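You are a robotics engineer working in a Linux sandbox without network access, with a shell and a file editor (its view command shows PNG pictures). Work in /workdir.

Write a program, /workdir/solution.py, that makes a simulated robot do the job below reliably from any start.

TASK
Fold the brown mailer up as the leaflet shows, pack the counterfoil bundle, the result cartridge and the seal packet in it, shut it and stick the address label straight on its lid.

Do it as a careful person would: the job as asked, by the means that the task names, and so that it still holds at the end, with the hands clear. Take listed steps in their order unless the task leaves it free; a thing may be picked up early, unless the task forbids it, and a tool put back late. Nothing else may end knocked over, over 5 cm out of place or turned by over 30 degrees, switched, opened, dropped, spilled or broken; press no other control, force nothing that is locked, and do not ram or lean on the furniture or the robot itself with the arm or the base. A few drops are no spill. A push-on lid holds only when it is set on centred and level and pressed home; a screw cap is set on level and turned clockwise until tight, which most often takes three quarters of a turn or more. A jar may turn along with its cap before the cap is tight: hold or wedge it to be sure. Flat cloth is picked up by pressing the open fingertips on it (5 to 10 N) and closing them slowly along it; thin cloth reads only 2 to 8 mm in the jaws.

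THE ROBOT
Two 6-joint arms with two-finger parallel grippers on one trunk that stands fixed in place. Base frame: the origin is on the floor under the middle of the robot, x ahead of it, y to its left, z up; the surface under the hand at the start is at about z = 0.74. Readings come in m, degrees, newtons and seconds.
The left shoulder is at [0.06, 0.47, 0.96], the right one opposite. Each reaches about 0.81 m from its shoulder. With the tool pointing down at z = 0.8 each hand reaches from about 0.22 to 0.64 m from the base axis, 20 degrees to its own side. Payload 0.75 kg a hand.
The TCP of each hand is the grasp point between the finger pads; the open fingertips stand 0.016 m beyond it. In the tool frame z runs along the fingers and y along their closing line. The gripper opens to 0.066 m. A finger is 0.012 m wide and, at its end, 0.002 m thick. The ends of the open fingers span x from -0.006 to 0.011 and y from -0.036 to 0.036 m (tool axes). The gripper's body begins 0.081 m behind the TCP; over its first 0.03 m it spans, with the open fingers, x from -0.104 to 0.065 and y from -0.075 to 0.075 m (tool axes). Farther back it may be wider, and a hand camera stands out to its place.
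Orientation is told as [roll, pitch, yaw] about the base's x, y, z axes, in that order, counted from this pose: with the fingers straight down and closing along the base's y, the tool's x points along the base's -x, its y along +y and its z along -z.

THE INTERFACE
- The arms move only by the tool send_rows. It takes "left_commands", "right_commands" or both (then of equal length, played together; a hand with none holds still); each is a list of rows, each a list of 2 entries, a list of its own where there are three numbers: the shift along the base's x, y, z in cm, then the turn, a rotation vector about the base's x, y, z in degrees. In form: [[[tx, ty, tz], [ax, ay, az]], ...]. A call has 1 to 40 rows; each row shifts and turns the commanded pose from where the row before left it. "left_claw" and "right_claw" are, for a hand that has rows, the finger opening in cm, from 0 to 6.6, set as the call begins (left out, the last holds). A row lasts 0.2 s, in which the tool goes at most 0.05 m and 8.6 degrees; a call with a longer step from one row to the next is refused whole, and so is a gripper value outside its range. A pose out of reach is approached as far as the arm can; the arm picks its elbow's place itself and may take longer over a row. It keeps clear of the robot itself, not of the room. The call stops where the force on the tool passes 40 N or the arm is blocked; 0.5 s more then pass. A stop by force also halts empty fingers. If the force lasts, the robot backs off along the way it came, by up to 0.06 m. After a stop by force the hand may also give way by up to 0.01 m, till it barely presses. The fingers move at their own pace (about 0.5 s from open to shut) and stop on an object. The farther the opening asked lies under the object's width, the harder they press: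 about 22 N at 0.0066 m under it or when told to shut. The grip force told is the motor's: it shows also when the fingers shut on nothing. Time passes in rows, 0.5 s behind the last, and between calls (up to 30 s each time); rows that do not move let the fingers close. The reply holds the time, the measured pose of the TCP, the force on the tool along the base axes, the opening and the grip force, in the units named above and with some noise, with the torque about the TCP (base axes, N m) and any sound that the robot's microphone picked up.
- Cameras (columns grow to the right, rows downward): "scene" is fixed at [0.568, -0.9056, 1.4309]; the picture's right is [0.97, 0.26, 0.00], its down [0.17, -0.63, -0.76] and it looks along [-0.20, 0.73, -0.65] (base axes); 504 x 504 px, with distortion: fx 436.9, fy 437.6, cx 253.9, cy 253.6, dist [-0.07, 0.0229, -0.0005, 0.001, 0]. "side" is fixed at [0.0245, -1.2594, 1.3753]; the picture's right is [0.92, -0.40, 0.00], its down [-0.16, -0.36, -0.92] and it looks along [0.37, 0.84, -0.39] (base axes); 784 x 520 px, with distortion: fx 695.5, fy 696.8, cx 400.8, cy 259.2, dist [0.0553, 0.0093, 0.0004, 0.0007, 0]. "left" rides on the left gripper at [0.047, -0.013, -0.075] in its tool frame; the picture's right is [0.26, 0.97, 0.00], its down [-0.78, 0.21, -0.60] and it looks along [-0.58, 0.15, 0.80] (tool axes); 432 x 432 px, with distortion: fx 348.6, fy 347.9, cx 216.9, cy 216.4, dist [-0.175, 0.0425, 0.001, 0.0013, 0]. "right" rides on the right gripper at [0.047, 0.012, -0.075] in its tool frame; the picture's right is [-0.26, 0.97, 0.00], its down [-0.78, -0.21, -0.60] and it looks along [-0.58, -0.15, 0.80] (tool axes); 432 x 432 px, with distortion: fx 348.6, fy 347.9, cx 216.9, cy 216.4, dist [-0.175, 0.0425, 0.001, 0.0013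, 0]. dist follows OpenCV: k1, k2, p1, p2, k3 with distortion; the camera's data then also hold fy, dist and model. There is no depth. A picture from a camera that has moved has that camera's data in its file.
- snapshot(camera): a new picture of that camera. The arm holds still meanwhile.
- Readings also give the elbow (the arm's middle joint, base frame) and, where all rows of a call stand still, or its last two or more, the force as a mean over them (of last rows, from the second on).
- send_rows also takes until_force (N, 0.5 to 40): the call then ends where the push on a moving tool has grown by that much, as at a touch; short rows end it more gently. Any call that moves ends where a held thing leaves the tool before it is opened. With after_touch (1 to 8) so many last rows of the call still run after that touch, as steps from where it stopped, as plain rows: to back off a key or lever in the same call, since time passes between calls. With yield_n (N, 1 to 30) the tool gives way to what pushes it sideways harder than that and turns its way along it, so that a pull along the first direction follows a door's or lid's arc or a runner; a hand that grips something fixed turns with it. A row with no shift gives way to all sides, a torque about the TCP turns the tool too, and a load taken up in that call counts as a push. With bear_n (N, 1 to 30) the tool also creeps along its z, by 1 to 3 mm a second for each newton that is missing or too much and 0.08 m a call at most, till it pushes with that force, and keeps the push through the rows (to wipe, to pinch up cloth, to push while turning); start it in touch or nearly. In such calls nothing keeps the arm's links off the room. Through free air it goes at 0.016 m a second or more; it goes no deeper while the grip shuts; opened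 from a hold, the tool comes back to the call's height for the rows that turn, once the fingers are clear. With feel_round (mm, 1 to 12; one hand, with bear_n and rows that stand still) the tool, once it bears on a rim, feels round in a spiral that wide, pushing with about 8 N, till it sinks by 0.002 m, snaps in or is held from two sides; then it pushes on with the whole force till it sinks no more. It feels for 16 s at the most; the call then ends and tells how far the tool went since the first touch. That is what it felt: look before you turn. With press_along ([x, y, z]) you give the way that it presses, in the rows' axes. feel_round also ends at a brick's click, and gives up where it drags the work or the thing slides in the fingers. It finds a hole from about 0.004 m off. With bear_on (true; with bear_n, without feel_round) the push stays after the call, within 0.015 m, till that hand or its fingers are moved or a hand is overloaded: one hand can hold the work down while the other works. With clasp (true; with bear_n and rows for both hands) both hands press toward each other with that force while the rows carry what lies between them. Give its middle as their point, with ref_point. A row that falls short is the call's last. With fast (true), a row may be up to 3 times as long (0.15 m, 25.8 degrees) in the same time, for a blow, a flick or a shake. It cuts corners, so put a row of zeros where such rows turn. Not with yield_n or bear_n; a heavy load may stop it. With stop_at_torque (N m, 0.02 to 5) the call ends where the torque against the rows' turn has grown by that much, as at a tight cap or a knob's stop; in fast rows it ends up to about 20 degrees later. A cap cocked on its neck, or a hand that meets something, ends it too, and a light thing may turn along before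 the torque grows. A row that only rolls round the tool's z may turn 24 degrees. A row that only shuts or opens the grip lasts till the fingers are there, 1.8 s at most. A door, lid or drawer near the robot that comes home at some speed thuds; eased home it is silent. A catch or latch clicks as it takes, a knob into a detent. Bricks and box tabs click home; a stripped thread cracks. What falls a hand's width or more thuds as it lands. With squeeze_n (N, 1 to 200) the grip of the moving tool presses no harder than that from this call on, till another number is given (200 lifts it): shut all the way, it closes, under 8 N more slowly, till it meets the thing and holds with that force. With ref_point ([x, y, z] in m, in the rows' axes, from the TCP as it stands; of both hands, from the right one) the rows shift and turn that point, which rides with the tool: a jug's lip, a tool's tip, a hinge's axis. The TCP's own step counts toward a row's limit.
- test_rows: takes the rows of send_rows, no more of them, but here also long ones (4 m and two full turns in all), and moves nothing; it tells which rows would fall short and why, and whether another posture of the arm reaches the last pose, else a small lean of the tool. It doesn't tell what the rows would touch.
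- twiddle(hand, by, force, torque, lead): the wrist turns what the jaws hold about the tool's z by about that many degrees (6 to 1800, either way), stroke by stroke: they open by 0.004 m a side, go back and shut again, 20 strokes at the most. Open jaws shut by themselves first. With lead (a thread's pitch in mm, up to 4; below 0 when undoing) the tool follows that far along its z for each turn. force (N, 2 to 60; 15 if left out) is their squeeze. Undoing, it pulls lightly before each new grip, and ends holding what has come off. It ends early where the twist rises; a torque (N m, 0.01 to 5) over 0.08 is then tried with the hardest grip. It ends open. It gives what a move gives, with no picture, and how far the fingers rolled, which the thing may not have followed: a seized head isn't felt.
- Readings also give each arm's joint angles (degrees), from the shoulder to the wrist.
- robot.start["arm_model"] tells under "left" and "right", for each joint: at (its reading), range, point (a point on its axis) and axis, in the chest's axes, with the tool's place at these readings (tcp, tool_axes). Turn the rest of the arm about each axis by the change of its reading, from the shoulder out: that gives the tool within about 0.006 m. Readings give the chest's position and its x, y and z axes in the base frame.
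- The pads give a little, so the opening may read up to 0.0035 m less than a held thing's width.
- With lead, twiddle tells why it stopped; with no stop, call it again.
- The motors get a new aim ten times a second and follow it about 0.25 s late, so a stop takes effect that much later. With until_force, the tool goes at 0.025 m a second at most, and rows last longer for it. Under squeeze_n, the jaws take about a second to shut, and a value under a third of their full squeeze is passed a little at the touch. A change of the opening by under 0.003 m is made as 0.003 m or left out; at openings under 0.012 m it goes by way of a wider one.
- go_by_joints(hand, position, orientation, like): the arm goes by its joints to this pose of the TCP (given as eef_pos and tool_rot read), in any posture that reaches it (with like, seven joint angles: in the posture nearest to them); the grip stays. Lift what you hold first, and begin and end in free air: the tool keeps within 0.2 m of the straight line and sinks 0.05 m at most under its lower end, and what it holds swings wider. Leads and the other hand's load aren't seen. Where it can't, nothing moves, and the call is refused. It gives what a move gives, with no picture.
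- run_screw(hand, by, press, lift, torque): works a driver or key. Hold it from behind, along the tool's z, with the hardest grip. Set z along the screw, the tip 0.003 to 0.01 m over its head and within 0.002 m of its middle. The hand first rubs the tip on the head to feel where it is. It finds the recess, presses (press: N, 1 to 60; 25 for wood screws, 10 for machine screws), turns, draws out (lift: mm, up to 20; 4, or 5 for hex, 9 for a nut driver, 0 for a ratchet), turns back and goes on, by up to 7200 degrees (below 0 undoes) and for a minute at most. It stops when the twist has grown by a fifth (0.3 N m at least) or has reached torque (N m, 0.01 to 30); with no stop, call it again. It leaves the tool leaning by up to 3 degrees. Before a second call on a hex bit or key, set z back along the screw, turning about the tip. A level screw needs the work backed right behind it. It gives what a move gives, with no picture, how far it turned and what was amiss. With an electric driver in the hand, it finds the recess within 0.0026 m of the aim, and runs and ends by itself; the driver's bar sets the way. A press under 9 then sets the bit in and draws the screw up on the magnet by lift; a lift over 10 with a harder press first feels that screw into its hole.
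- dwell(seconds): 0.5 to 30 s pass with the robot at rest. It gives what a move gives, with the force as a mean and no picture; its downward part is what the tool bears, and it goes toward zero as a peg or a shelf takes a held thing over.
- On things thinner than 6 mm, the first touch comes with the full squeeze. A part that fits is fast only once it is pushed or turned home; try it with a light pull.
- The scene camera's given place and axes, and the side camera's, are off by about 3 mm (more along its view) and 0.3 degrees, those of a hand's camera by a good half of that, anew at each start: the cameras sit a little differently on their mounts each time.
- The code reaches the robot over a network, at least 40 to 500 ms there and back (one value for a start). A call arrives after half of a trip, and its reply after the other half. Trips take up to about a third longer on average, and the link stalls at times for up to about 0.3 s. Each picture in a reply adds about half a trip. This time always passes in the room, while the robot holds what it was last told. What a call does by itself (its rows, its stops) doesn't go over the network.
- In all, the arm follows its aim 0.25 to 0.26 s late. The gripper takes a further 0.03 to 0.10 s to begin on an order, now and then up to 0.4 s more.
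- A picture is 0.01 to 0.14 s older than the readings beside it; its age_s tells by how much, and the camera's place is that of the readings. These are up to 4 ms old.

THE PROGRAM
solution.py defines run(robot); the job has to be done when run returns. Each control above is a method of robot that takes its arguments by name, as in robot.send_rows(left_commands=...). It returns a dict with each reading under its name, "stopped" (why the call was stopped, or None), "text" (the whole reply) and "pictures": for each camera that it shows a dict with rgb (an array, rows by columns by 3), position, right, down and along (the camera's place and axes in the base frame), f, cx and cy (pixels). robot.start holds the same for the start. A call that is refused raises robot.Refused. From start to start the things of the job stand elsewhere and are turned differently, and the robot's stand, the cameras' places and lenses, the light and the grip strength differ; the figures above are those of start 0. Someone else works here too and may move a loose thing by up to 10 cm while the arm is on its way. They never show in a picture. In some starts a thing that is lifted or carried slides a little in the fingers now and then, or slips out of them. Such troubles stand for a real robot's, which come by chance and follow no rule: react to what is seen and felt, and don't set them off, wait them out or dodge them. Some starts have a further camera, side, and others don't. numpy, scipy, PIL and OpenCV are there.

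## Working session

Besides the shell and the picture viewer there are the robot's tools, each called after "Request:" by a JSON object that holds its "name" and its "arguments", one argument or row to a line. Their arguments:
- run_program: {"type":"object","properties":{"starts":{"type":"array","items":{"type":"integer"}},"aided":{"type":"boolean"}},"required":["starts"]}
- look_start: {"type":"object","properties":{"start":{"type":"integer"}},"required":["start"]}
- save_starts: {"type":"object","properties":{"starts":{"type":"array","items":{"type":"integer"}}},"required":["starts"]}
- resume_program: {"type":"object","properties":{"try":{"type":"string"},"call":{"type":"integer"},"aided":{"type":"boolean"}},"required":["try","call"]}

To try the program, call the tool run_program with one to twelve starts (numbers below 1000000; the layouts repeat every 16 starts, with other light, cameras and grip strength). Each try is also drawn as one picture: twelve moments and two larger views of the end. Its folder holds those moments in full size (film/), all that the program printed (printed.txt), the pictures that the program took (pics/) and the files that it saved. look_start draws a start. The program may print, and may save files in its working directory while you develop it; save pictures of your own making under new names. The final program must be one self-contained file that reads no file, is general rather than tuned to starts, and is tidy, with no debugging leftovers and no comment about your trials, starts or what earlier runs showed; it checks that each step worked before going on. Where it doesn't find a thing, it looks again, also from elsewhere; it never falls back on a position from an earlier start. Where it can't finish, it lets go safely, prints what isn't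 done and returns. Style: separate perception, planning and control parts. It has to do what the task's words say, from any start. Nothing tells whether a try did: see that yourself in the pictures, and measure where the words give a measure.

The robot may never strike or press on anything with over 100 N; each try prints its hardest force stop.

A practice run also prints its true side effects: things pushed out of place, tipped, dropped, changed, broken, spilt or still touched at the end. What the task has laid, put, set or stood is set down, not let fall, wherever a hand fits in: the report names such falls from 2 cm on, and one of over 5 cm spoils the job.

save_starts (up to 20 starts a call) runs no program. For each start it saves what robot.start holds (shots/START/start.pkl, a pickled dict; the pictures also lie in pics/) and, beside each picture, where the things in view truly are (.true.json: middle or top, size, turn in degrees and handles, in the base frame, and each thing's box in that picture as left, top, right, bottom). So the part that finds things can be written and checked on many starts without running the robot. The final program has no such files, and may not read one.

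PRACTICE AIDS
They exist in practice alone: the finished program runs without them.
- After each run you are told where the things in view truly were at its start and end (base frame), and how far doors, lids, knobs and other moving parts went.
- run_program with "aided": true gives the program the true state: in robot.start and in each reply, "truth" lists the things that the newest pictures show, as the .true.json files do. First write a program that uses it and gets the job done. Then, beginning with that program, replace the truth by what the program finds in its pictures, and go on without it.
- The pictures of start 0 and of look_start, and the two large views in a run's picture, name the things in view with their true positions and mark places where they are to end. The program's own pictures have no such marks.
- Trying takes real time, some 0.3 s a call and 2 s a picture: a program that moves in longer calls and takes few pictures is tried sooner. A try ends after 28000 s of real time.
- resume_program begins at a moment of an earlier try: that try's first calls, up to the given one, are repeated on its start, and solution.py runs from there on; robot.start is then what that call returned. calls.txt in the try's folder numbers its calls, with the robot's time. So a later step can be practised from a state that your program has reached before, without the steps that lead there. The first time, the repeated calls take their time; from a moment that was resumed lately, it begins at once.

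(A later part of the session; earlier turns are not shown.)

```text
truly, parts that move: brown mailer left inner wall turns from 90 (shut) to 0 (open) degrees: -0 at the start, -0 to 110.8 on the way, 85.2 at the end; brown mailer left wall top turns from 90 (shut) to 0 (open) degrees: -0 at the start, -0.1 to 99.6 on the way, 94.2 at the end; brown mailer left outer wall turns from 90 (shut) to 0 (open) degrees: -0 at the start, -0 to 90.4 on the way, 89.6 at the end; brown mailer left front ear turns from 90 (shut) to 0 (open) degrees: -0 at the start, -27.9 to 172 on the way, 89.5 at the end; brown mailer right back ear turns from 90 (shut) to 0 (open) degrees: 0 at the start, 0 to 172 on the way, 89.5 at the end; brown mailer left back ear turns from 90 (shut) to 0 (open) degrees: 0 at the start, 0 to 172 on the way, 89.5 at the end; brown mailer right outer wall turns from 90 (shut) to 0 (open) degrees: -0 at the start, -0 to 90.4 on the way, 89.6 at the end; brown mailer right wall top turns from 90 (shut) to 0 (open) degrees: -0 at the start, -0.2 to 99.3 on the way, 93.2 at the end

start 133: the program ran to its end; ended at 1190 s after 499 calls; force stops 0; side effects: none; picture: runs/097_start133/film.png
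truly, at the start (base frame, m): brown mailer middle [0.343, 0.082, 0.741], turned -57.0 degrees; counterfoil bundle middle [0.525, 0.414, 0.748], turned 104.0 degrees; brown mailer inside top [0.346, 0.084, 0.743], turned -57.0 degrees; result cartridge middle [0.375, 0.373, 0.748], turned -33.0 degrees; seal packet middle [0.64, 0.316, 0.748], turned 129.0 degrees; address label middle [0.471, -0.371, 0.815], turned -60.0 degrees; brown mailer right front ear middle [0.331, -0.053, 0.741], turned to -0.0 degrees (shut 90.0, open 0.0); brown mailer right outer wall middle [0.408, -0.02, 0.741], turned to -0.0 degrees (shut 90.0, open 0.0); brown mailer right wall top middle [0.427, -0.05, 0.741], turned to -0.0 degrees (shut 90.0, open 0.0); brown mailer front wall middle [0.272, 0.036, 0.741], turned to 0.0 degrees (shut 90.0, open 0.0); brown mailer right inner wall middle [0.446, -0.08, 0.741], turned to -0.0 degrees (shut 90.0, open 0.0); brown mailer right back ear middle [0.47, 0.036, 0.741], turned to 0.0 degrees (shut 90.0, open 0.0); brown mailer back wall middle [0.413, 0.127, 0.741], turned to -0.0 degrees (shut 90.0, open 0.0); brown mailer left lid wing middle [0.428, 0.256, 0.741], turned to 0.0 degrees (shut 90.0, open 0.0); brown mailer left front ear middle [0.215, 0.128, 0.741], turned to -0.0 degrees (shut 90.0, open 0.0); brown mailer left outer wall middle [0.277, 0.183, 0.741], turned to -0.0 degrees (shut 90.0, open 0.0)
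truly, at the end (base frame, m): brown mailer middle [0.384, -0.002, 0.741], turned -86.0 degrees; counterfoil bundle middle [0.391, 0.0, 0.768], turned -176.0 degrees; brown mailer inside top [0.388, -0.002, 0.743], turned -86.0 degrees; result cartridge middle [0.385, 0.027, 0.751], turned -178.0 degrees; seal packet middle [0.39, -0.029, 0.751], turned -175.0 degrees; address label middle [0.392, -0.024, 0.806], turned -84.0 degrees; brown mailer lid middle [0.385, -0.002, 0.804], turned to 91.5 degrees (shut 90.0, open 0.0); brown mailer right wall top middle [0.391, -0.087, 0.807], turned to 83.2 degrees (shut 90.0, open 0.0); brown mailer front wall middle [0.333, -0.006, 0.774], turned to 89.2 degrees (shut 90.0, open 0.0); brown mailer tuck flap middle [0.336, -0.006, 0.773], turned to 88.1 degrees (shut 90.0, open 0.0); brown mailer left wall top middle [0.378, 0.083, 0.806], turned to 94.0 degrees (shut 90.0, open 0.0); brown mailer right lid wing middle [0.392, -0.073, 0.781], turned to 103.2 degrees (shut 90.0, open 0.0); brown mailer right front ear middle [0.362, -0.089, 0.773], turned to 89.5 degrees (shut 90.0, open 0.0); brown mailer right inner wall middle [0.391, -0.083, 0.776], turned to 96.1 degrees (shut 90.0, open 0.0); brown mailer left lid wing middle [0.38, 0.071, 0.781], turned to 100.9 degrees (shut 90.0, open 0.0); brown mailer right outer wall middle [0.391, -0.09, 0.774], turned to 89.6 degrees (shut 90.0, open 0.0)
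truly, parts that move: brown mailer right front ear turns from 90 (shut) to 0 (open) degrees: -0 at the start, -35.8 to 172 on the way, 89.5 at the end; brown mailer right outer wall turns from 90 (shut) to 0 (open) degrees: -0 at the start, -0 to 90.4 on the way, 89.6 at the end; brown mailer right wall top turns from 90 (shut) to 0 (open) degrees: -0 at the start, -0.2 to 99.4 on the way, 83.2 at the end; brown mailer front wall turns from 90 (shut) to 0 (open) degrees: 0 at the start, 0 to 148.8 on the way, 89.2 at the end; brown mailer right inner wall turns from 90 (shut) to 0 (open) degrees: -0 at the start, -0 to 110.8 on the way, 96.1 at the end; brown mailer right back ear turns from 90 (shut) to 0 (open) degrees: 0 at the start, 0 to 172 on the way, 89.5 at the end; brown mailer back wall turns from 90 (shut) to 0 (open) degrees: -0 at the start, -0 to 91.2 on the way, 91.2 at the end; brown mailer left lid wing turns from 90 (shut) to 0 (open) degrees: 0 at the start, 0 to 172 on the way, 100.9 at the end

start 134: the program ran to its end; ended at 1111 s after 554 calls; force stops 0; side effects: none; picture: runs/097_start134/film.png
truly, at the start (base frame, m): brown mailer middle [0.324, -0.209, 0.741], turned -112.0 degrees; counterfoil bundle middle [0.336, 0.127, 0.748], turned 67.0 degrees; brown mailer inside top [0.328, -0.21, 0.743], turned -112.0 degrees; result cartridge middle [0.465, 0.159, 0.748], turned -58.0 degrees; seal packet middle [0.5, -0.058, 0.748], turned 157.0 degrees; address label middle [0.385, -0.461, 0.815], turned -103.0 degrees; label feeder middle [0.429, -0.471, 0.777], turned -103.0 degrees; brown mailer right lid wing middle [0.442, -0.364, 0.741], turned to 0.0 degrees (shut 90.0, open 0.0); brown mailer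 lid middle [0.479, -0.27, 0.741], turned to -0.0 degrees (shut 90.0, open 0.0); brown mailer tuck flap middle [0.552, -0.299, 0.741], turned to -0.0 degrees (shut 90.0, open 0.0); brown mailer right back ear middle [0.362, -0.339, 0.741], turned to 0.0 degrees (shut 90.0, open 0.0); brown mailer back wall middle [0.403, -0.24, 0.741], turned to -0.0 degrees (shut 90.0, open 0.0); brown mailer left inner wall middle [0.395, -0.03, 0.741], turned to -0.0 degrees (shut 90.0, open 0.0); brown mailer left lid wing middle [0.516, -0.176, 0.741], turned to 0.0 degrees (shut 90.0, open 0.0); brown mailer left wall top middle [0.382, -0.063, 0.741], turned to -0.0 degrees (shut 90.0, open 0.0); brown mailer right outer wall middle [0.28, -0.321, 0.741], turned to -0.0 degrees (shut 90.0, open 0.0)
truly, at the end (base frame, m): brown mailer middle [0.386, -0.033, 0.741], turned -71.0 degrees; counterfoil bundle middle [0.387, -0.033, 0.768], turned 21.0 degrees; brown mailer inside top [0.39, -0.032, 0.743], turned -71.0 degrees; result cartridge middle [0.377, -0.01, 0.751], turned -160.0 degrees; seal packet middle [0.399, -0.061, 0.751], turned -162.0 degrees; address label middle [0.394, -0.054, 0.806], turned -72.0 degrees; brown mailer lid middle [0.386, -0.033, 0.804], turned to 91.5 degrees (shut 90.0, open 0.0); brown mailer right wall top middle [0.414, -0.114, 0.806], turned to 93.3 degrees (shut 90.0, open 0.0); brown mailer front wall middle [0.337, -0.05, 0.774], turned to 89.2 degrees (shut 90.0, open 0.0); brown mailer tuck flap middle [0.34, -0.049, 0.773], turned to 88.1 degrees (shut 90.0, open 0.0); brown mailer left wall top middle [0.359, 0.047, 0.806], turned to 94.2 degrees (shut 90.0, open 0.0); brown mailer right lid wing middle [0.411, -0.101, 0.781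], turned to 103.2 degrees (shut 90.0, open 0.0); brown mailer right front ear middle [0.386, -0.123, 0.773], turned to 89.4 degrees (shut 90.0, open 0.0); brown mailer right inner wall middle [0.413, -0.11, 0.774], turned to 86.1 degrees (shut 90.0, open 0.0); brown mailer left lid wing middle [0.364, 0.036, 0.781], turned to 99.9 degrees (shut 90.0, open 0.0); brown mailer right outer wall middle [0.415, -0.117, 0.774], turned to 89.6 degrees (shut 90.0, open 0.0)
truly, parts that move: brown mailer right lid wing turns from 90 (shut) to 0 (open) degrees: 0 at the start, 0 to 172 on the way, 103.2 at the end; brown mailer lid turns from 90 (shut) to 0 (open) degrees: -0 at the start, -0.9 to 91.5 on the way, 91.5 at the end; brown mailer tuck flap turns from 90 (shut) to 0 (open) degrees: -0 at the start, -0 to 115 on the way, 88.1 at the end; brown mailer right back ear turns from 90 (shut) to 0 (open) degrees: 0 at the start, 0 to 172 on the way, 89.5 at the end; brown mailer back wall turns from 90 (shut) to 0 (open) degrees: -0 at the start, -0 to 91.2 on the way, 91.2 at the end; brown mailer left inner wall turns from 90 (shut) to 0 (open) degrees: -0 at the start, -0 to 111 on the way, 85.2 at the end; brown mailer left lid wing turns from 90 (shut) to 0 (open) degrees: 0 at the start, 0 to 172 on the way, 99.9 at the end; brown mailer left wall top turns from 90 (shut) to 0 (open) degrees: -0 at the start, -0.2 to 99.3 on the way, 94.2 at the end

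start 135: the program ran to its end; ended at 1061 s after 570 calls; force stops 0; side effects: none; picture: runs/097_start135/film.png
truly, at the start (base frame, m): brown mailer middle [0.285, -0.081, 0.741], turned -120.0 degrees; counterfoil bundle middle [0.581, 0.312, 0.748], turned -168.0 degrees; brown mailer inside top [0.289, -0.083, 0.743], turned -120.0 degrees; result cartridge middle [0.469, 0.177, 0.748], turned -51.0 degrees; seal packet middle [0.589, 0.18, 0.748], turned 136.0 degrees; address label middle [0.233, -0.364, 0.815], turned -125.0 degrees; label feeder middle [0.271, -0.39, 0.777], turned -125.0 degrees; printed panel middle [0.363, -0.695, 0.803], turned -98.0 degrees; corner post middle [0.194, -0.585, 0.805], turned -98.0 degrees; window panel middle [0.328, -0.69, 0.803], turned -98.0 degrees; printed panel middle [0.399, -0.7, 0.803], turned -98.0 degrees; mailer leaflet middle [0.649, -0.404, 0.873], turned -101.0 degrees; window panel middle [0.292, -0.685, 0.803], turned -98.0 degrees; corner post middle [0.186, -0.641, 0.805], turned -98.0 degrees; panel rack middle [0.346, -0.692, 0.755], turned -98.0 degrees; brown mailer right lid wing middle [0.378, -0.252, 0.741], turned to 0.0 degrees (shut 90.0, open 0.0)
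truly, at the end (base frame, m): brown mailer middle [0.398, 0.003, 0.741], turned -49.0 degrees; counterfoil bundle middle [0.401, 0.006, 0.768], turned -138.0 degrees; brown mailer inside top [0.401, 0.006, 0.743], turned -49.0 degrees; result cartridge middle [0.381, 0.028, 0.751], turned 39.0 degrees; seal packet middle [0.417, -0.014, 0.751], turned -139.0 degrees; address label middle [0.409, -0.015, 0.806], turned -48.0 degrees; brown mailer lid middle [0.398, 0.004, 0.804], turned to 91.5 degrees (shut 90.0, open 0.0); brown mailer right wall top middle [0.454, -0.061, 0.807], turned to 90.3 degrees (shut 90.0, open 0.0); brown mailer front wall middle [0.359, -0.031, 0.774], turned to 89.2 degrees (shut 90.0, open 0.0); brown mailer tuck flap middle [0.361, -0.029, 0.773], turned to 88.1 degrees (shut 90.0, open 0.0); brown mailer left wall top middle [0.342, 0.068, 0.806], turned to 94.0 degrees (shut 90.0, open 0.0); brown mailer right lid wing middle [0.446, -0.05, 0.781], turned to 103.2 degrees (shut 90.0, open 0.0); brown mailer right front ear middle [0.432, -0.08, 0.773], turned to 89.4 degrees (shut 90.0, open 0.0); brown mailer right inner wall middle [0.451, -0.058, 0.775], turned to 89.1 degrees (shut 90.0, open 0.0); brown mailer right outer wall middle [0.456, -0.063, 0.774], turned to 89.6 degrees (shut 90.0, open 0.0); brown mailer left lid wing middle [0.351, 0.06, 0.781], turned to 99.1 degrees (shut 90.0, open 0.0)
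truly, parts that move: brown mailer right lid wing turns from 90 (shut) to 0 (open) degrees: 0 at the start, 0 to 172 on the way, 103.2 at the end; brown mailer right back ear turns from 90 (shut) to 0 (open) degrees: 0 at the start, -0.1 to 172 on the way, 89.5 at the end; brown mailer right inner wall turns from 90 (shut) to 0 (open) degrees: -0 at the start, -0 to 111 on the way, 89.1 at the end; brown mailer right wall top turns from 90 (shut) to 0 (open) degrees: -0 at the start, -0.2 to 96.8 on the way, 90.3 at the end; brown mailer right outer wall turns from 90 (shut) to 0 (open) degrees: -0 at the start, -0 to 90.4 on the way, 89.6 at the end; brown mailer back wall turns from 90 (shut) to 0 (open) degrees: -0 at the start, -0 to 91.2 on the way, 91.2 at the end; brown mailer lid turns from 90 (shut) to 0 (open) degrees: -0 at the start, -0.9 to 91.5 on the way, 91.5 at the end; brown mailer left inner wall turns from 90 (shut) to 0 (open) degrees: -0 at the start, -0 to 111 on the way, 85.4 at the end

start 138: the program ran to its end; ended at 1109 s after 524 calls; force stops 0; side effects: none; picture: runs/097_start138/film.png
truly, at the start (base frame, m): brown mailer middle [0.316, -0.02, 0.741], turned -115.0 degrees; counterfoil bundle middle [0.254, 0.283, 0.748], turned 102.0 degrees; brown mailer inside top [0.32, -0.022, 0.743], turned -115.0 degrees; result cartridge middle [0.361, 0.35, 0.748], turned 107.0 degrees; seal packet middle [0.476, 0.249, 0.748], turned 10.0 degrees; address label middle [0.409, -0.392, 0.815], turned -93.0 degrees; brown mailer right back ear middle [0.346, -0.153, 0.741], turned to 0.0 degrees (shut 90.0, open 0.0); brown mailer back wall middle [0.393, -0.056, 0.741], turned to -0.0 degrees (shut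 90.0, open 0.0); brown mailer right outer wall middle [0.265, -0.13, 0.741], turned to -0.0 degrees (shut 90.0, open 0.0); brown mailer right wall top middle [0.25, -0.163, 0.741], turned to -0.0 degrees (shut 90.0, open 0.0); brown mailer right lid wing middle [0.424, -0.182, 0.741], turned to 0.0 degrees (shut 90.0, open 0.0); brown mailer lid middle [0.467, -0.09, 0.741], turned to -0.0 degrees (shut 90.0, open 0.0); brown mailer right front ear middle [0.196, -0.083, 0.741], turned to -0.0 degrees (shut 90.0, open 0.0); brown mailer front wall middle [0.24, 0.015, 0.741], turned to 0.0 degrees (shut 90.0, open 0.0); brown mailer right inner wall middle [0.235, -0.194, 0.741], turned to -0.0 degrees (shut 90.0, open 0.0); brown mailer left inner wall middle [0.397, 0.154, 0.741], turned to -0.0 degrees (shut 90.0, open 0.0)
truly, at the end (base frame, m): brown mailer middle [0.38, 0.005, 0.741], turned -91.0 degrees; counterfoil bundle middle [0.218, 0.248, 0.748], turned 102.0 degrees; brown mailer inside top [0.384, 0.005, 0.743], turned -91.0 degrees; result cartridge middle [0.383, 0.032, 0.751], turned -3.0 degrees; seal packet middle [0.381, -0.021, 0.751], turned -2.0 degrees; address label middle [0.409, -0.392, 0.815], turned -93.0 degrees; brown mailer right lid wing middle [0.43, -0.097, 0.856], turned to 0.1 degrees (shut 90.0, open 0.0); brown mailer right wall top middle [0.378, -0.081, 0.806], turned to 93.3 degrees (shut 90.0, open 0.0); label feeder middle [0.454, -0.394, 0.777], turned -93.0 degrees; brown mailer right outer wall middle [0.378, -0.084, 0.774], turned to 89.6 degrees (shut 90.0, open 0.0); brown mailer right front ear middle [0.349, -0.08, 0.773], turned to 89.4 degrees (shut 90.0, open 0.0); brown mailer right inner wall middle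 [0.378, -0.077, 0.774], turned to 86.1 degrees (shut 90.0, open 0.0); brown mailer right back ear middle [0.407, -0.081, 0.773], turned to 89.4 degrees (shut 90.0, open 0.0); brown mailer left front ear middle [0.352, 0.09, 0.773], turned to 89.4 degrees (shut 90.0, open 0.0); brown mailer left wall top middle [0.382, 0.09, 0.806], turned to 94.6 degrees (shut 90.0, open 0.0); brown mailer left outer wall middle [0.382, 0.093, 0.774], turned to 89.6 degrees (shut 90.0, open 0.0)
truly, parts that move: brown mailer right back ear turns from 90 (shut) to 0 (open) degrees: 0 at the start, 0 to 172 on the way, 89.4 at the end; brown mailer back wall turns from 90 (shut) to 0 (open) degrees: -0 at the start, -0 to 89.3 on the way, 89.3 at the end; brown mailer right outer wall turns from 90 (shut) to 0 (open) degrees: -0 at the start, -0 to 90.5 on the way, 89.6 at the end; brown mailer right wall top turns from 90 (shut) to 0 (open) degrees: -0 at the start, -0.1 to 99.2 on the way, 93.3 at the end; brown mailer right lid wing turns from 90 (shut) to 0 (open) degrees: 0 at the start, 0 to 0.1 on the way, 0.1 at the end; brown mailer lid turns from 90 (shut) to 0 (open) degrees: -0 at the start, -0 to -0 on the way, -0 at the end; brown mailer right front ear turns from 90 (shut) to 0 (open) degrees: -0 at the start, -24.9 to 172 on the way, 89.4 at the end; brown mailer front wall turns from 90 (shut) to 0 (open) degrees: 0 at the start, 0 to 145.4 on the way, 89.3 at the end

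start 140: the program ran to its end; ended at 1064 s after 503 calls; force stops 0; side effects: none; picture: runs/097_start140/film.png
truly, at the start (base frame, m): brown mailer middle [0.345, -0.046, 0.741], turned -53.0 degrees; counterfoil bundle middle [0.44, 0.389, 0.748], turned -6.0 degrees; brown mailer inside top [0.349, -0.043, 0.743], turned -53.0 degrees; result cartridge middle [0.27, 0.313, 0.748], turned 54.0 degrees; seal packet middle [0.56, 0.235, 0.748], turned 133.0 degrees; address label middle [0.505, -0.373, 0.815], turned -70.0 degrees; brown mailer left lid wing middle [0.417, 0.135, 0.741], turned to 0.0 degrees (shut 90.0, open 0.0); brown mailer front wall middle [0.279, -0.096, 0.741], turned to 0.0 degrees (shut 90.0, open 0.0); brown mailer left front ear middle [0.215, -0.009, 0.741], turned to -0.0 degrees (shut 90.0, open 0.0); brown mailer left back ear middle [0.346, 0.09, 0.741], turned to 0.0 degrees (shut 90.0, open 0.0); brown mailer tuck flap middle [0.541, 0.102, 0.741], turned to -0.0 degrees (shut 90.0, open 0.0); brown mailer left outer wall middle [0.272, 0.051, 0.741], turned to -0.0 degrees (shut 90.0, open 0.0); brown mailer left wall top middle [0.251, 0.08, 0.741], turned to -0.0 degrees (shut 90.0, open 0.0); brown mailer right front ear middle [0.344, -0.181, 0.741], turned to -0.0 degrees (shut 90.0, open 0.0); brown mailer back wall middle [0.413, 0.005, 0.741], turned to -0.0 degrees (shut 90.0, open 0.0); brown mailer lid middle [0.478, 0.055, 0.741], turned to -0.0 degrees (shut 90.0, open 0.0)
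truly, at the end (base frame, m): brown mailer middle [0.392, 0.004, 0.741], turned -89.0 degrees; counterfoil bundle middle [0.396, 0.003, 0.768], turned -178.0 degrees; brown mailer inside top [0.396, 0.004, 0.743], turned -89.0 degrees; result cartridge middle [0.394, 0.03, 0.751], turned -179.0 degrees; seal packet middle [0.393, -0.023, 0.751], turned -179.0 degrees; address label middle [0.395, -0.016, 0.806], turned -88.0 degrees; brown mailer lid middle [0.392, 0.004, 0.804], turned to 91.5 degrees (shut 90.0, open 0.0); brown mailer right wall top middle [0.394, -0.081, 0.806], turned to 93.2 degrees (shut 90.0, open 0.0); brown mailer front wall middle [0.34, 0.003, 0.774], turned to 89.2 degrees (shut 90.0, open 0.0); brown mailer tuck flap middle [0.343, 0.003, 0.773], turned to 88.1 degrees (shut 90.0, open 0.0); brown mailer left wall top middle [0.39, 0.09, 0.807], turned to 88.7 degrees (shut 90.0, open 0.0); brown mailer right lid wing middle [0.396, -0.067, 0.781], turned to 103.2 degrees (shut 90.0, open 0.0); brown mailer right front ear middle [0.365, -0.081, 0.773], turned to 89.4 degrees (shut 90.0, open 0.0); brown mailer right inner wall middle [0.394, -0.077, 0.774], turned to 86.2 degrees (shut 90.0, open 0.0); brown mailer right outer wall middle [0.394, -0.084, 0.774], turned to 89.6 degrees (shut 90.0, open 0.0); brown mailer left lid wing middle [0.392, 0.077, 0.781], turned to 100.1 degrees (shut 90.0, open 0.0)
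truly, parts that move: brown mailer left lid wing turns from 90 (shut) to 0 (open) degrees: 0 at the start, 0 to 172 on the way, 100.1 at the end; brown mailer front wall turns from 90 (shut) to 0 (open) degrees: 0 at the start, -0.1 to 148.3 on the way, 89.2 at the end; brown mailer left front ear turns from 90 (shut) to 0 (open) degrees: -0 at the start, -33.3 to 172 on the way, 89.5 at the end; brown mailer left back ear turns from 90 (shut) to 0 (open) degrees: 0 at the start, 0 to 172 on the way, 89.5 at the end; brown mailer tuck flap turns from 90 (shut) to 0 (open) degrees: -0 at the start, -0 to 115 on the way, 88.1 at the end; brown mailer left outer wall turns from 90 (shut) to 0 (open) degrees: -0 at the start, -0 to 90.4 on the way, 89.6 at the end; brown mailer left wall top turns from 90 (shut) to 0 (open) degrees: -0 at the start, -0.1 to 99.5 on the way, 88.7 at the end; brown mailer right front ear turns from 90 (shut) to 0 (open) degrees: -0 at the start, -33.3 to 172 on the way, 89.4 at the end

start 141: the program ran to its end; ended at 1162 s after 581 calls; force stops 0; side effects: none; picture: runs/097_start141/film.png
truly, at the start (base frame, m): brown mailer middle [0.42, -0.024, 0.741], turned 43.0 degrees; counterfoil bundle middle [0.442, 0.366, 0.748], turned -74.0 degrees; brown mailer inside top [0.418, -0.021, 0.743], turned 43.0 degrees; result cartridge middle [0.28, 0.377, 0.748], turned 41.0 degrees; seal packet middle [0.563, 0.278, 0.748], turned -127.0 degrees; address label middle [0.52, -0.289, 0.815], turned -53.0 degrees; brown mailer left outer wall middle [0.332, -0.106, 0.741], turned to -0.0 degrees (shut 90.0, open 0.0); brown mailer left back ear middle [0.285, -0.036, 0.741], turned to 0.0 degrees (shut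 90.0, open 0.0); brown mailer back wall middle [0.363, 0.038, 0.741], turned to -0.0 degrees (shut 90.0, open 0.0); brown mailer left wall top middle [0.305, -0.13, 0.741], turned to -0.0 degrees (shut 90.0, open 0.0); brown mailer left front ear middle [0.398, -0.158, 0.741], turned to -0.0 degrees (shut 90.0, open 0.0); brown mailer left inner wall middle [0.28, -0.154, 0.741], turned to -0.0 degrees (shut 90.0, open 0.0); brown mailer front wall middle [0.477, -0.085, 0.741], turned to 0.0 degrees (shut 90.0, open 0.0); brown mailer left lid wing middle [0.234, 0.03, 0.741], turned to 0.0 degrees (shut 90.0, open 0.0); brown mailer lid middle [0.307, 0.098, 0.741], turned to -0.0 degrees (shut 90.0, open 0.0); brown mailer right lid wing middle [0.382, 0.167, 0.741], turned to 0.0 degrees (shut 90.0, open 0.0)
truly, at the end (base frame, m): brown mailer middle [0.396, 0.0, 0.741], turned -87.0 degrees; counterfoil bundle middle [0.4, -0.001, 0.768], turned -176.0 degrees; brown mailer inside top [0.4, 0.0, 0.743], turned -87.0 degrees; result cartridge middle [0.398, 0.029, 0.751], turned -180.0 degrees; seal packet middle [0.401, -0.025, 0.751], turned -177.0 degrees; address label middle [0.399, -0.02, 0.806], turned -88.0 degrees; brown mailer lid middle [0.397, 0.0, 0.804], turned to 91.5 degrees (shut 90.0, open 0.0); brown mailer right wall top middle [0.401, -0.085, 0.806], turned to 93.3 degrees (shut 90.0, open 0.0); brown mailer front wall middle [0.344, -0.003, 0.774], turned to 89.2 degrees (shut 90.0, open 0.0); brown mailer tuck flap middle [0.347, -0.003, 0.773], turned to 88.1 degrees (shut 90.0, open 0.0); brown mailer left wall top middle [0.392, 0.085, 0.806], turned to 93.8 degrees (shut 90.0, open 0.0); brown mailer right lid wing middle [0.402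, -0.072, 0.781], turned to 103.2 degrees (shut 90.0, open 0.0); brown mailer right front ear middle [0.371, -0.087, 0.773], turned to 89.4 degrees (shut 90.0, open 0.0); brown mailer right inner wall middle [0.4, -0.082, 0.774], turned to 86.1 degrees (shut 90.0, open 0.0); brown mailer left lid wing middle [0.394, 0.073, 0.781], turned to 99.6 degrees (shut 90.0, open 0.0); brown mailer right outer wall middle [0.401, -0.089, 0.774], turned to 89.6 degrees (shut 90.0, open 0.0)
truly, parts that move: brown mailer left outer wall turns from 90 (shut) to 0 (open) degrees: -0 at the start, -0 to 90.4 on the way, 89.6 at the end; brown mailer left back ear turns from 90 (shut) to 0 (open) degrees: 0 at the start, 0 to 172 on the way, 89.5 at the end; brown mailer back wall turns from 90 (shut) to 0 (open) degrees: -0 at the start, -0 to 91.2 on the way, 91.2 at the end; brown mailer left wall top turns from 90 (shut) to 0 (open) degrees: -0 at the start, -0.2 to 99.2 on the way, 93.8 at the end; brown mailer left front ear turns from 90 (shut) to 0 (open) degrees: -0 at the start, -50.5 to 172 on the way, 89.4 at the end; brown mailer left inner wall turns from 90 (shut) to 0 (open) degrees: -0 at the start, -0 to 110.2 on the way, 85.6 at the end; brown mailer front wall turns from 90 (shut) to 0 (open) degrees: 0 at the start, 0 to 152.6 on the way, 89.2 at the end; brown mailer left lid wing turns from 90 (shut) to 0 (open) degrees: 0 at the start, 0 to 172 on the way, 99.6 at the end

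start 142: the program ran to its end; ended at 992 s after 532 calls; force stops 0; side effects: none; picture: runs/097_start142/film.png
truly, at the start (base frame, m): brown mailer middle [0.337, 0.061, 0.741], turned -39.0 degrees; counterfoil bundle middle [0.278, 0.395, 0.748], turned -95.0 degrees; brown mailer inside top [0.34, 0.064, 0.743], turned -39.0 degrees; result cartridge middle [0.574, 0.463, 0.748], turned -122.0 degrees; seal packet middle [0.475, 0.476, 0.748], turned -88.0 degrees; address label middle [0.422, -0.224, 0.815], turned -111.0 degrees; brown mailer front wall middle [0.284, -0.003, 0.741], turned to 0.0 degrees (shut 90.0, open 0.0); brown mailer right front ear middle [0.368, -0.071, 0.741], turned to -0.0 degrees (shut 90.0, open 0.0); brown mailer left front ear middle [0.202, 0.066, 0.741], turned to -0.0 degrees (shut 90.0, open 0.0); brown mailer right outer wall middle [0.43, -0.016, 0.741], turned to -0.0 degrees (shut 90.0, open 0.0); brown mailer left outer wall middle [0.244, 0.138, 0.741], turned to -0.0 degrees (shut 90.0, open 0.0); brown mailer back wall middle [0.391, 0.126, 0.741], turned to -0.0 degrees (shut 90.0, open 0.0); brown mailer right wall top middle [0.458, -0.039, 0.741], turned to -0.0 degrees (shut 90.0, open 0.0); brown mailer left wall top middle [0.216, 0.161, 0.741], turned to -0.0 degrees (shut 90.0, open 0.0); brown mailer right back ear middle [0.473, 0.057, 0.741], turned to 0.0 degrees (shut 90.0, open 0.0); brown mailer left back ear middle [0.306, 0.193, 0.741], turned to 0.0 degrees (shut 90.0, open 0.0)
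truly, at the end (base frame, m): brown mailer middle [0.405, 0.029, 0.741], turned -99.0 degrees; counterfoil bundle middle [0.412, 0.032, 0.768], turned 170.0 degrees; brown mailer inside top [0.409, 0.029, 0.743], turned -99.0 degrees; result cartridge middle [0.414, 0.059, 0.751], turned 169.0 degrees; seal packet middle [0.406, 0.005, 0.751], turned 171.0 degrees; address label middle [0.407, 0.007, 0.806], turned -100.0 degrees; brown mailer lid middle [0.405, 0.029, 0.804], turned to 91.5 degrees (shut 90.0, open 0.0); brown mailer right wall top middle [0.392, -0.055, 0.806], turned to 93.1 degrees (shut 90.0, open 0.0); brown mailer front wall middle [0.354, 0.037, 0.774], turned to 89.2 degrees (shut 90.0, open 0.0); brown mailer tuck flap middle [0.357, 0.037, 0.773], turned to 88.1 degrees (shut 90.0, open 0.0); brown mailer left wall top middle [0.418, 0.113, 0.806], turned to 93.9 degrees (shut 90.0, open 0.0); label feeder middle [0.465, -0.241, 0.777], turned -111.0 degrees; brown mailer right lid wing middle [0.395, -0.043, 0.781], turned to 98.9 degrees (shut 90.0, open 0.0); brown mailer right front ear middle [0.363, -0.05, 0.773], turned to 89.4 degrees (shut 90.0, open 0.0); brown mailer right inner wall middle [0.393, -0.051, 0.774], turned to 86.2 degrees (shut 90.0, open 0.0); brown mailer left lid wing middle [0.417, 0.1, 0.781], turned to 103.2 degrees (shut 90.0, open 0.0)
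truly, parts that move: brown mailer front wall turns from 90 (shut) to 0 (open) degrees: 0 at the start, 0 to 152.7 on the way, 89.2 at the end; brown mailer right front ear turns from 90 (shut) to 0 (open) degrees: -0 at the start, -50.9 to 172 on the way, 89.4 at the end; brown mailer left front ear turns from 90 (shut) to 0 (open) degrees: -0 at the start, -50.9 to 172 on the way, 89.4 at the end; brown mailer right outer wall turns from 90 (shut) to 0 (open) degrees: -0 at the start, -0 to 90.4 on the way, 89.6 at the end; brown mailer left outer wall turns from 90 (shut) to 0 (open) degrees: -0 at the start, -0 to 90.4 on the way, 89.6 at the end; brown mailer back wall turns from 90 (shut) to 0 (open) degrees: -0 at the start, -0 to 91.2 on the way, 91.2 at the end; brown mailer right wall top turns from 90 (shut) to 0 (open) degrees: -0 at the start, -0.1 to 99.5 on the way, 93.1 at the end; brown mailer left wall top turns from 90 (shut) to 0 (open) degrees: -0 at the start, -0.2 to 99.6 on the way, 93.9 at the end
```

```bash
cd /workdir; grep ^shift runs/097_start138/log.txt; W=150 ./st 097_start138 make_room set_out | tail -30; W=150 ./st 097_start138 pack_things | tail -22; cat src/7_pack.py
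```

```text
shift [1.2 2.4 0. ] [17] blank 21,318,-25 things ['-349,364,-73', '-248,479,10', '-283,257,-78'] label 392,412,-2 route ['0,360,-6', '0,402,0', '0,372,0']
== make_room at call 0
3 look_round |L -256,-163,264 e1,0,0 F-1,1,-3 w66 |R 253,75,265 e-1,-1,2 F-6,4,1 w66 | box=20,316,-25 cb=-283,254,8,-168,0 rc=-350,361,8,-163,0 sp=-24
   .. find_thing ('result', '-349,364,-73')
   .. find_thing ('seal p', '-248,479,10')
   .. find_thing ('counte', '-283,257,-78')
   .. fit_label [-3.0, 2.2, np.float64(-2.5)]
shift [1.2 2.4 0. ] [17] blank 21,318,-25 things ['-349,364,-73', '-248,479,10', '-283,257,-78'] label 392,412,-2 route ['0,360,-6', '0,402,0', '0,372
33 travel |R 368,247,189 e1,-1,1 F-4,4,-1 w66 | box=21,318,-25
   .. find_thing ('seal p', '-248,477,10')
   .. find_thing ('seal p', '-248,477,10')
42 put_down |L -338,57,32 e-2,2,0 F0,-7,2 w35 | sp=-262,512,38,105,0
   .. slide_in_grip 0.0
44 put_down |L -338,53,2 e-2,-2,-1 F0,-2,3 w35 | sp=-264,508,8,105,0
== set_out at call 46
   !! ["left hand out of reach, approached as far as the arm can: row 1 (row 1: the arm would meet the robot's body; s"]
   .. find_thing ('counte', '-249,219,-78')
   !! ["left hand out of reach, approached as far as the arm can: row 1 (row 1: the arm would meet the robot's body; s"]
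456  SEE ag0.79 err -0.6,0.6,-0.2 
   .. find_thing ('counte', '-248,219,-78')
   !! ["left hand out of reach, approached as far as the arm can: row 1 (row 1: the arm would meet the robot's body; s"]
   !! Stopped ('a move fell short',) ['carry', 'reach_for', 'travel', 'move', 'send']
478  SEE ag0.79 err -0.9,0.6,-0.1 
   .. find_thing ('counte', '-249,219,-77')
   !! ["left hand out of reach, approached as far as the arm can: row 1 (row 1: the arm would meet the robot's body; s"]
   !! Stopped ('a move fell short',) ['carry', 'reach_for', 'travel', 'move', 'send']
500  SEE ag0.77 err -0.8,0.3,-0.2 
   .. find_thing ('counte', '-248,219,-77')
   !! ["left hand out of reach, approached as far as the arm can: row 1 (row 1: the arm would meet the robot's body; s"]
   .. find_thing ('counte', '-248,219,-78')
   !! ["left hand out of reach, approached as far as the arm can: row 1 (row 1: the arm would meet the robot's body; s"]
514  SEE ag0.79 err -0.6,0.6,-0.1 
   .. find_thing ('counte', '-248,219,-78')
   !! ["left hand out of reach, approached as far as the arm can: row 1 (row 1: the arm would meet the robot's body; s"]
   .. find_thing ('counte', '-248,219,-77')
   !! ["left hand out of reach, approached as far as the arm can: row 1 (row 1: the arm would meet the robot's body; s"]
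EXC Failure('"pack" did not work in 8 tries') [('f', 2480), ('pack_things', 2359), ('insist', 1354)]
class Packer(Worker):
    """Carries the three things out of the way, and into the box."""

    def reach_for(self, thing, carry):
        """Comes down on a thing and follows it by eye; False if it lies elsewhere."""
        hand, arm = carry.hand, self.rig.arms[carry.hand]
        self.stand_by(OTHER[hand])
        if norm(arm.aim.p - carry.over_start(75).p) > 130:
            way = [arm.lifted(aim, 95) for aim in (arm.aim, *carry.round_the_lid()[::-1])]
            self.travel(hand, [aim for aim in way if arm.posture(aim) is not None])
        for height in (75, 30):
            self.travel(hand, [carry.over_start(height)], FULL_OPENING)
            seen = self.things[thing] = find_thing(thing, [self.rig.view(hand)], carry.start.p)
            if seen and abs(wrapped(seen.yaw - carry.start.yaw)) > 90:
                seen *= HALF_TURN
            if not seen or norm(carry.start.change_to(seen)) > 20:
                return False
            carry.start = seen
        return True

    def take(self, thing, carry):
        self.rig.move({carry.hand: [carry.over_start(0).shifted(20 * Z), carry.over_start(0)]},
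                      min(FULL_OPENING, thing.size[0] + 22), step=8)
        self.rig.grip([carry.hand], 0, rest=3, squeeze_n=GENTLE_GRIP)
        return self.holds(carry.hand, thing)

    def put_down(self, thing, carry):
        hand = carry.hand
        self.rig.move({hand: carry.path()}, step=18, twist=6, rest=1)
        if carry.box:
            self.locate([OTHER[hand]])
        held = self.rig.arms[hand].tips * carry.grip.inverse()
        grip = carry.grip.shifted(-(slide_in_grip(thing, self.rig.view(hand), held) or 0) * Y)
        if carry.box:
            put = grip.within(SLOTS[thing])
            beside = Aim((135 * SIDE[hand], 0, OVER_WALL), put.R)
            over = put.shifted((OVER_WALL - put.p[2]) * Z)
            self.go(hand, [beside, over, over, put.shifted(22 * Z)], step=16)
            self.go(hand, put.shifted(-Z), step=5, rest=1)
        else:
            self.rig.move({hand: grip.shifted(-Z).within(carry.goal)}, step=5, rest=1)
            self.things[thing] = carry.goal

    def holds(self, hand, thing):
        return abs(self.rig.arms[hand].opening - thing.size[0]) < 7

    def lower(self, thing, hand):
        """Brings a thing that is still held straight down till it rests."""
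        if self.holds(hand, thing):
            aim = self.aim(hand)
            self.go(hand, aim.shifted((4 - aim.p[2]) * Z), step=5, until_force=12)

    def release(self, thing, hand):
        arm = self.rig.arms[hand]
        self.rig.grip([hand], min(FULL_OPENING, max(thing.size[0], arm.opening) + 7), squeeze_n=200)
        self.go(hand, [self.aim(hand).shifted(20 * Z), self.above(hand, 85)], step=12)

    def carry(self, thing, carry):
        """Moves a thing as planned; False if it was not found there or not caught."""
        if not self.reach_for(thing, carry):
            return False
        caught = self.take(thing, carry)
        if caught:
            self.things[thing] = None
            try:
                self.put_down(thing, carry)
            except Failure:
                self.lower(thing, carry.hand)
                raise
        self.release(thing, carry.hand)
        return caught

    def look_at_bench(self, spot):
        """A picture of a place on the bench, in a list; an empty one if no hand gets there."""
        for hand, spin in product(sorted(SIDE, key=lambda hand: -SIDE[hand] * spot[0]),
                                  (60, 20, 100)):
            look = looking_at(hand, at_height(spot, 0), hand_axes(hand, 0, 0, spin), 330)
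            if self.rig.arms[hand].trouble([look], self.obstacles()[hand]) < 2:
                self.stand_by(OTHER[hand])
                self.travel(hand, [self.above(hand, 170).within(self.place), look], FULL_OPENING)
                return [self.rig.view(hand)]
        return []

    def search(self, thing, views=()):
        """Where a thing was last seen or, if it is lost, where it shows now."""
        views, visited = list(views), []
        while not self.things[thing]:
            spots = [spot for spot in (views and glimpses(thing, views)) + list(SEARCH_SPOTS)
                     if all(norm(spot - other) > 40 for other in visited)]
            if not spots:
                break
            visited.append(spots[0])
            views += self.look_at_bench(spots[0])
            self.things[thing] = find_thing(thing, views[-1:])
        self.things[thing] = self.things[thing] or find_thing(thing, [self.rig.view('scene')])
        if not self.things[thing]:
            raise Failure(f'the {thing.name} is not to be found')
        return self.things[thing]

    def park(self, thing):
        """Sets a thing down beside the work, where it can be taken for packing."""
        pose, box, arms = self.search(thing), self.plan.work_place, self.rig.arms
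        lying = {other: pose for other, pose in self.things.items() if pose}
        now, later = self.obstacles(), dict.fromkeys(SIDE, mailer_rims({'back wall': 90}, box))
        for spot in self.plan.parking_spots(thing, lying):
            if (norm(pose.change_to(spot)) > 20
                and Carry.easiest(arms, later, spot, box * SLOTS[thing], box)
                    and (carry := Carry.easiest(arms, now, pose, spot))):
                return self.carry(thing, carry)
        raise Failure(f'there is no room for the {thing.name}')

    def lies_in_box(self, thing):
        self.go('right', [self.aside('right'),
                          looking_at('right', vec(5, 5, 20), hand_axes('right', 0, -30, 180), 205)],
                FULL_OPENING, rest=1)
        view = self.rig.view('right')
        self.go('right', self.aside('right'))
        inside = self.place.outer(at_height(grid_about((0, 0), 78, 1)[30:-30], 25))
        return view.from_above(colour_mask(thing, view), inside).sum() > 300

    def pack(self, thing):
        """Whether a thing is seen in the box; if not, it is taken there or to a better spot."""
        self.keep_in_place()
        if not self.things[thing] and self.lies_in_box(thing):
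            return True
        pose = self.search(thing)
        x, y, _ = self.place.inner(pose.p)
        if abs(x) < 160 and abs(y) < 90:
            self.slide_to(self.place * Pose((x - 200 * np.sign(x)) * X), 20)
            self.insist(self.park, thing)
        elif carry := Carry.easiest(self.rig.arms, self.obstacles(), pose,
                                    self.place * SLOTS[thing], self.place):
            self.carry(thing, carry)
        else:
            self.park(thing)
        return False
```

```bash
cd /workdir; grep -n "cb=" runs/097_start138/log.txt | cut -c1-170 | tail -4; awk '/^4[2-6][0-9] /,/^470 /' runs/097_start138/log.txt | sed -n 1,62p | cut -c1-130; grep -n "out of reach" runs/097_start138/calls.txt | head -5 | cut -c1-700; sed -n 1,60p dev/harness.py
```

```text
2:3 look_round |L -256,-163,264 e1,0,0 F-1,1,-3 w66 |R 253,75,265 e-1,-1,2 F-6,4,1 w66 | box=20,316,-25 cb=-283,254,8,-168,0 rc=-350,361,8,-163,0 sp=-249,476,8,100,0 al=3
368:409 travel |L -283,-130,36 e1,3,0 F-2,-3,1 w66 | cb=-248,218,8,-168,0
420 take |L -229,-163,61 e13,4,55 F1,1,3 w66 | 
   !! ["left hand out of reach, approached as far as the arm can: row 1 (row 1: the arm would meet the robot's body; s"]
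421 take |L -228,-163,61 e13,5,55 F0,0,2 w0 | 
422 release |L -228,-163,61 e13,5,55 F0,-1,1 w52 | 
423 release |L -227,-162,140 e14,5,55 F1,0,-4 w52 | 
424 rise |L -228,-163,180 e14,5,55 F0,1,-3 w52 |R 262,-21,129 e2,2,-1 F0,1,2 w66 | 
425 locate |L -249,-17,184 e13,5,54 F-1,-4,-1 w66 |R 262,-24,128 e2,0,-2 F-1,1,-1 w66 | 
428  SEE ag0.80 err -0.7,0.7,-0.1 
429 travel |L -249,-17,184 e0,0,0 F1,2,0 w66 | 
430 travel |L -225,-163,80 e-1,0,-1 F0,0,1 w66 | 
   .. find_thing ('counte', '-249,219,-78')
432 travel |L -228,-165,65 e7,1,29 F0,0,1 w66 | 
   !! ["left hand out of reach, approached as far as the arm can: row 1 (row 1: the arm would meet the robot's body; s"]
   .. find_thing ('counte', '-248,219,-78')
434 take |L -228,-165,64 e14,2,58 F-1,-1,1 w66 | 
   !! ["left hand out of reach, approached as far as the arm can: row 1 (row 1: the arm would meet the robot's body; s"]
435 take |L -228,-166,64 e13,2,58 F1,1,1 w1 | 
436 release |L -228,-166,64 e13,2,58 F-1,0,1 w52 | 
437 release |L -226,-161,144 e16,6,59 F-1,0,-4 w52 | 
438 rise |L -225,-162,184 e16,6,59 F1,0,-2 w52 |R 262,-24,129 e2,0,-1 F0,-1,1 w66 | 
439 locate |L -248,-18,186 e14,4,56 F-1,-4,0 w66 |R 262,-25,127 e2,-2,-3 F1,-2,2 w66 | 
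442  SEE ag0.81 err -0.5,0.6,-0.2 
443 travel |L -248,-18,186 e0,0,0 F1,1,-1 w66 | 
444 travel |L -225,-162,82 e-1,1,1 F1,0,1 w66 | 
   .. find_thing ('counte', '-249,218,-77')
446 travel |L -229,-164,63 e6,3,27 F0,0,2 w66 | 
   !! ["left hand out of reach, approached as far as the arm can: row 1 (row 1: the arm would meet the robot's body; s"]
   .. find_thing ('counte', '-249,219,-78')
448 take |L -229,-164,63 e13,4,57 F1,1,2 w66 | 
   !! ["left hand out of reach, approached as far as the arm can: row 1 (row 1: the arm would meet the robot's body; s"]
449 take |L -230,-165,62 e12,3,56 F0,0,1 w0 | 
450 release |L -230,-165,62 e12,3,56 F0,1,1 w53 | 
451 release |L -228,-162,142 e14,6,57 F0,0,-3 w53 | 
452 rise |L -229,-164,183 e13,4,58 F0,1,-3 w53 |R 261,-23,130 e1,0,-1 F0,1,2 w66 | 
453 locate |L -248,-20,186 e13,2,56 F-2,-4,0 w66 |R 261,-22,129 e1,1,-1 F-1,2,1 w66 | 
456  SEE ag0.79 err -0.6,0.6,-0.2 
457 travel |L -248,-20,186 e0,0,0 F0,3,0 w66 | 
458 travel |L -226,-164,81 e-3,0,0 F0,1,1 w66 | 
   .. find_thing ('counte', '-248,219,-78')
460 travel |L -227,-164,66 e7,2,30 F1,1,2 w66 | 
   !! ["left hand out of reach, approached as far as the arm can: row 1 (row 1: the arm would meet the robot's body; s"]
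   !! Stopped ('a move fell short',) ['carry', 'reach_for', 'travel', 'move', 'send']
461 withdraw |L -228,-165,66 e7,1,30 F0,-1,3 w66 | 
462 withdraw |R 261,-22,129 e1,1,-1 F0,2,1 w66 | 
463 withdraw |L -227,-161,86 e8,3,30 F0,0,-4 w66 | 
464 withdraw |R 272,-24,148 e3,-1,0 F-1,-1,-3 w66 | 
465 withdraw |L -228,-161,156 e7,2,31 F1,-1,-4 w66 | 
467 travel |L -228,-161,157 e0,0,0 F0,1,-1 w66 | 
468 travel |L -263,-21,130 e-2,0,-1 F-1,-4,1 w66 | 
469 withdraw |R 272,-24,149 e3,0,1 F-1,3,-3 w66 | 
471 withdraw |L -263,-21,130 e-2,0,-1 F-1,-5,1 w66 | 
473 withdraw |R 272,-24,149 e0,0,0 F-1,2,-1 w66 | 
475 rise |L -263,-21,129 e0,0,-1 F0,-1,2 w66 |R 272,-23,147 e0,0,-1 F1,1,2 w66 | 
476 locate |L -262,-22,129 e-1,0,-1 F-1,-5,1 w66 |R 258,-23,129 e-2,0,-1 F0,2,3 w66 | 
478  SEE ag0.79 err -0.9,0.6,-0.1 
479 travel |L -262,-22,129 e-1,0,-1 F-3,-4,0 w66 | 
480 travel |L -226,-165,78 e-2,-2,-3 F-4,-4,0 w66 | 
   .. find_thing ('counte', '-249,219,-77')
482 travel |L -225,-165,66 e10,1,30 F1,0,2 w66 | 
   !! ["left hand out of reach, approached as far as the arm can: row 1 (row 1: the arm would meet the robot's body; s"]
   !! Stopped ('a move fell short',) ['carry', 'reach_for', 'travel', 'move', 'send']
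483 withdraw |L -225,-165,66 e9,1,30 F1,0,2 w66 | 

# ---------------- practice harness (never part of the final program)
import pickle, glob, inspect, traceback, io
def log(*a):
    with open('log.txt', 'a') as f: print(*a, file=f)
def ints(v): return ','.join('%d' % round(x) for x in v)
def short(n): return ''.join(w[0] for w in n.split())
def true_pose(t): return Pose.flat(-1000*t['centre'][1], 1000*t['centre'][0], t['yaw']+90)
class Tape:
    def __init__(s, robot):
        s.robot = robot; s.Refused = robot.Refused; s.f = open('tape.pkl', 'wb'); s.n = -1; s.truth = {}; s.seen = {}; s.job = None; s.shift = Pose(ZERO)
        s.start = s.keep(dict(robot.start))
    def keep(s, r):
        s.n += 1; pickle.dump((s.n, r), s.f); s.f.flush()
        s.fresh = {t['name'].replace('brown mailer ', ''): t for t in r.get('truth', [])}; s.truth.update(s.fresh); return r
    def true_place(s): return s.shift * true_pose(s.truth['brown mailer'])
    def state(s, tag, hands):
        j = s.job; o = '%d %s' % (s.n, tag); B = s.true_place() if 'brown mailer' in s.truth else j.place
        for h in hands:
            a = j.rig.arms[h]
            o += ' |%s %s e%s F%s w%.0f' % (h[0].upper(), ints(B.inner(a.tips.p)), ints((a.tips.p - a.aim.p) @ B.R), ints(a.force @ B.R), a.opening)
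        now = {short(n): round(t['now']) for n, t in sorted(s.fresh.items()) if 'now' in t}
        if 'brown mailer' in s.truth:
            T = true_pose(s.truth['brown mailer'])
            for n, t in s.fresh.items():
                k = n.split()[1][0] + 'w' if n.endswith(' ear') else 'LID' if n.endswith('wing') else 0
                if k and k not in now: u = (ROBOT.R @ t['axis']) @ T.R; now[k] = round(angle_of(u[1] * (-1 if k == 'fw' else 1), u[2]) + 3) % 180 - 3
            now.update(box=ints((*B.p[:2], B.yaw)), tilt=s.truth['brown mailer']['tilt'])
            for n in ('counterfoil bundle', 'result cartridge', 'seal packet', 'address label'):
                if n in s.fresh:
                    t = s.fresh[n]; P = true_pose(t); Q = T.inverse() * P; P = Q if norm(Q.p) < 90 else P; now[short(n)] = ints((*P.p[:2], 1000*t['centre'][2]-740, P.yaw, t['tilt']))
        ch = {k: v for k, v in now.items() if (k not in s.seen or abs(vec(*v.split(',')) - vec(*s.seen[k].split(','))).max() > 1 if isinstance(v, str) else abs(s.seen.get(k, 0) - v) > 1)}
        s.seen.update(ch)
        if tag.startswith('seat'):
            a, b = (s.truth.get(n, {}).get('now', 0) for n in side_panels(hands[0])[1:]); ch.update(top=a, d=round(7 * cos_sin(a)[1] + 66 * cos_sin(a + b)[1], 1), w=round(j.rig.arms[hands[0]].opening, 1))
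        log(o, '|', ' '.join('%s=%s' % kv for kv in ch.items()))
    def __getattr__(s, name):
        def call(**k):
            r = s.keep(getattr(s.robot, name)(**k))
            if name in ('send_rows', 'dwell') and s.job:
                f = inspect.currentframe().f_back
                while f.f_code.co_name in ('move', 'go', 'both', 'grip', 'wait', 'send', '<lambda>'): f = f.f_back
                for a in s.job.rig.arms.values(): a.read(r)
                s.state(f.f_code.co_name[:11], [h for h in SIDE if h + '_commands' in k])
                extra = [l[:110] for l in r['text'].split('\n') if not l.startswith(('time', 'left_', 'right_', 'chest', 'left joints', 'right joints', 'stops so'))]
                if extra: log('   !!', extra)
            return r
        return call
def practice(cls, stages, old=None, at=None):
    def run(robot):
        tape = Tape(robot); G = globals()
        class Out(pickle.Pickler):
            def persistent_id(s, o): return 'tape' if o is tape else o.__name__ if isinstance(o, type) and G.get(o.__name__) is o else None
        class In(pickle.Unpickler):
            def persistent_load(s, n): return tape if n == 'tape' else G.get(n, cls)
        job = cls(tape); todo = list(stages)
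        if old and robot.start.get('time', 1) > 0:
            was, tape.n, tape.truth, tape.shift = In(open(glob.glob('/workdir/runs/%s*/at_%s.pkl' % (old, at))[0], 'rb')).load()
            vars(job).update(vars(was)); todo = todo[[f.__name__ for f in todo].index(at):]
        tape.job = job; view, locate = Rig.view, Worker.locate
```

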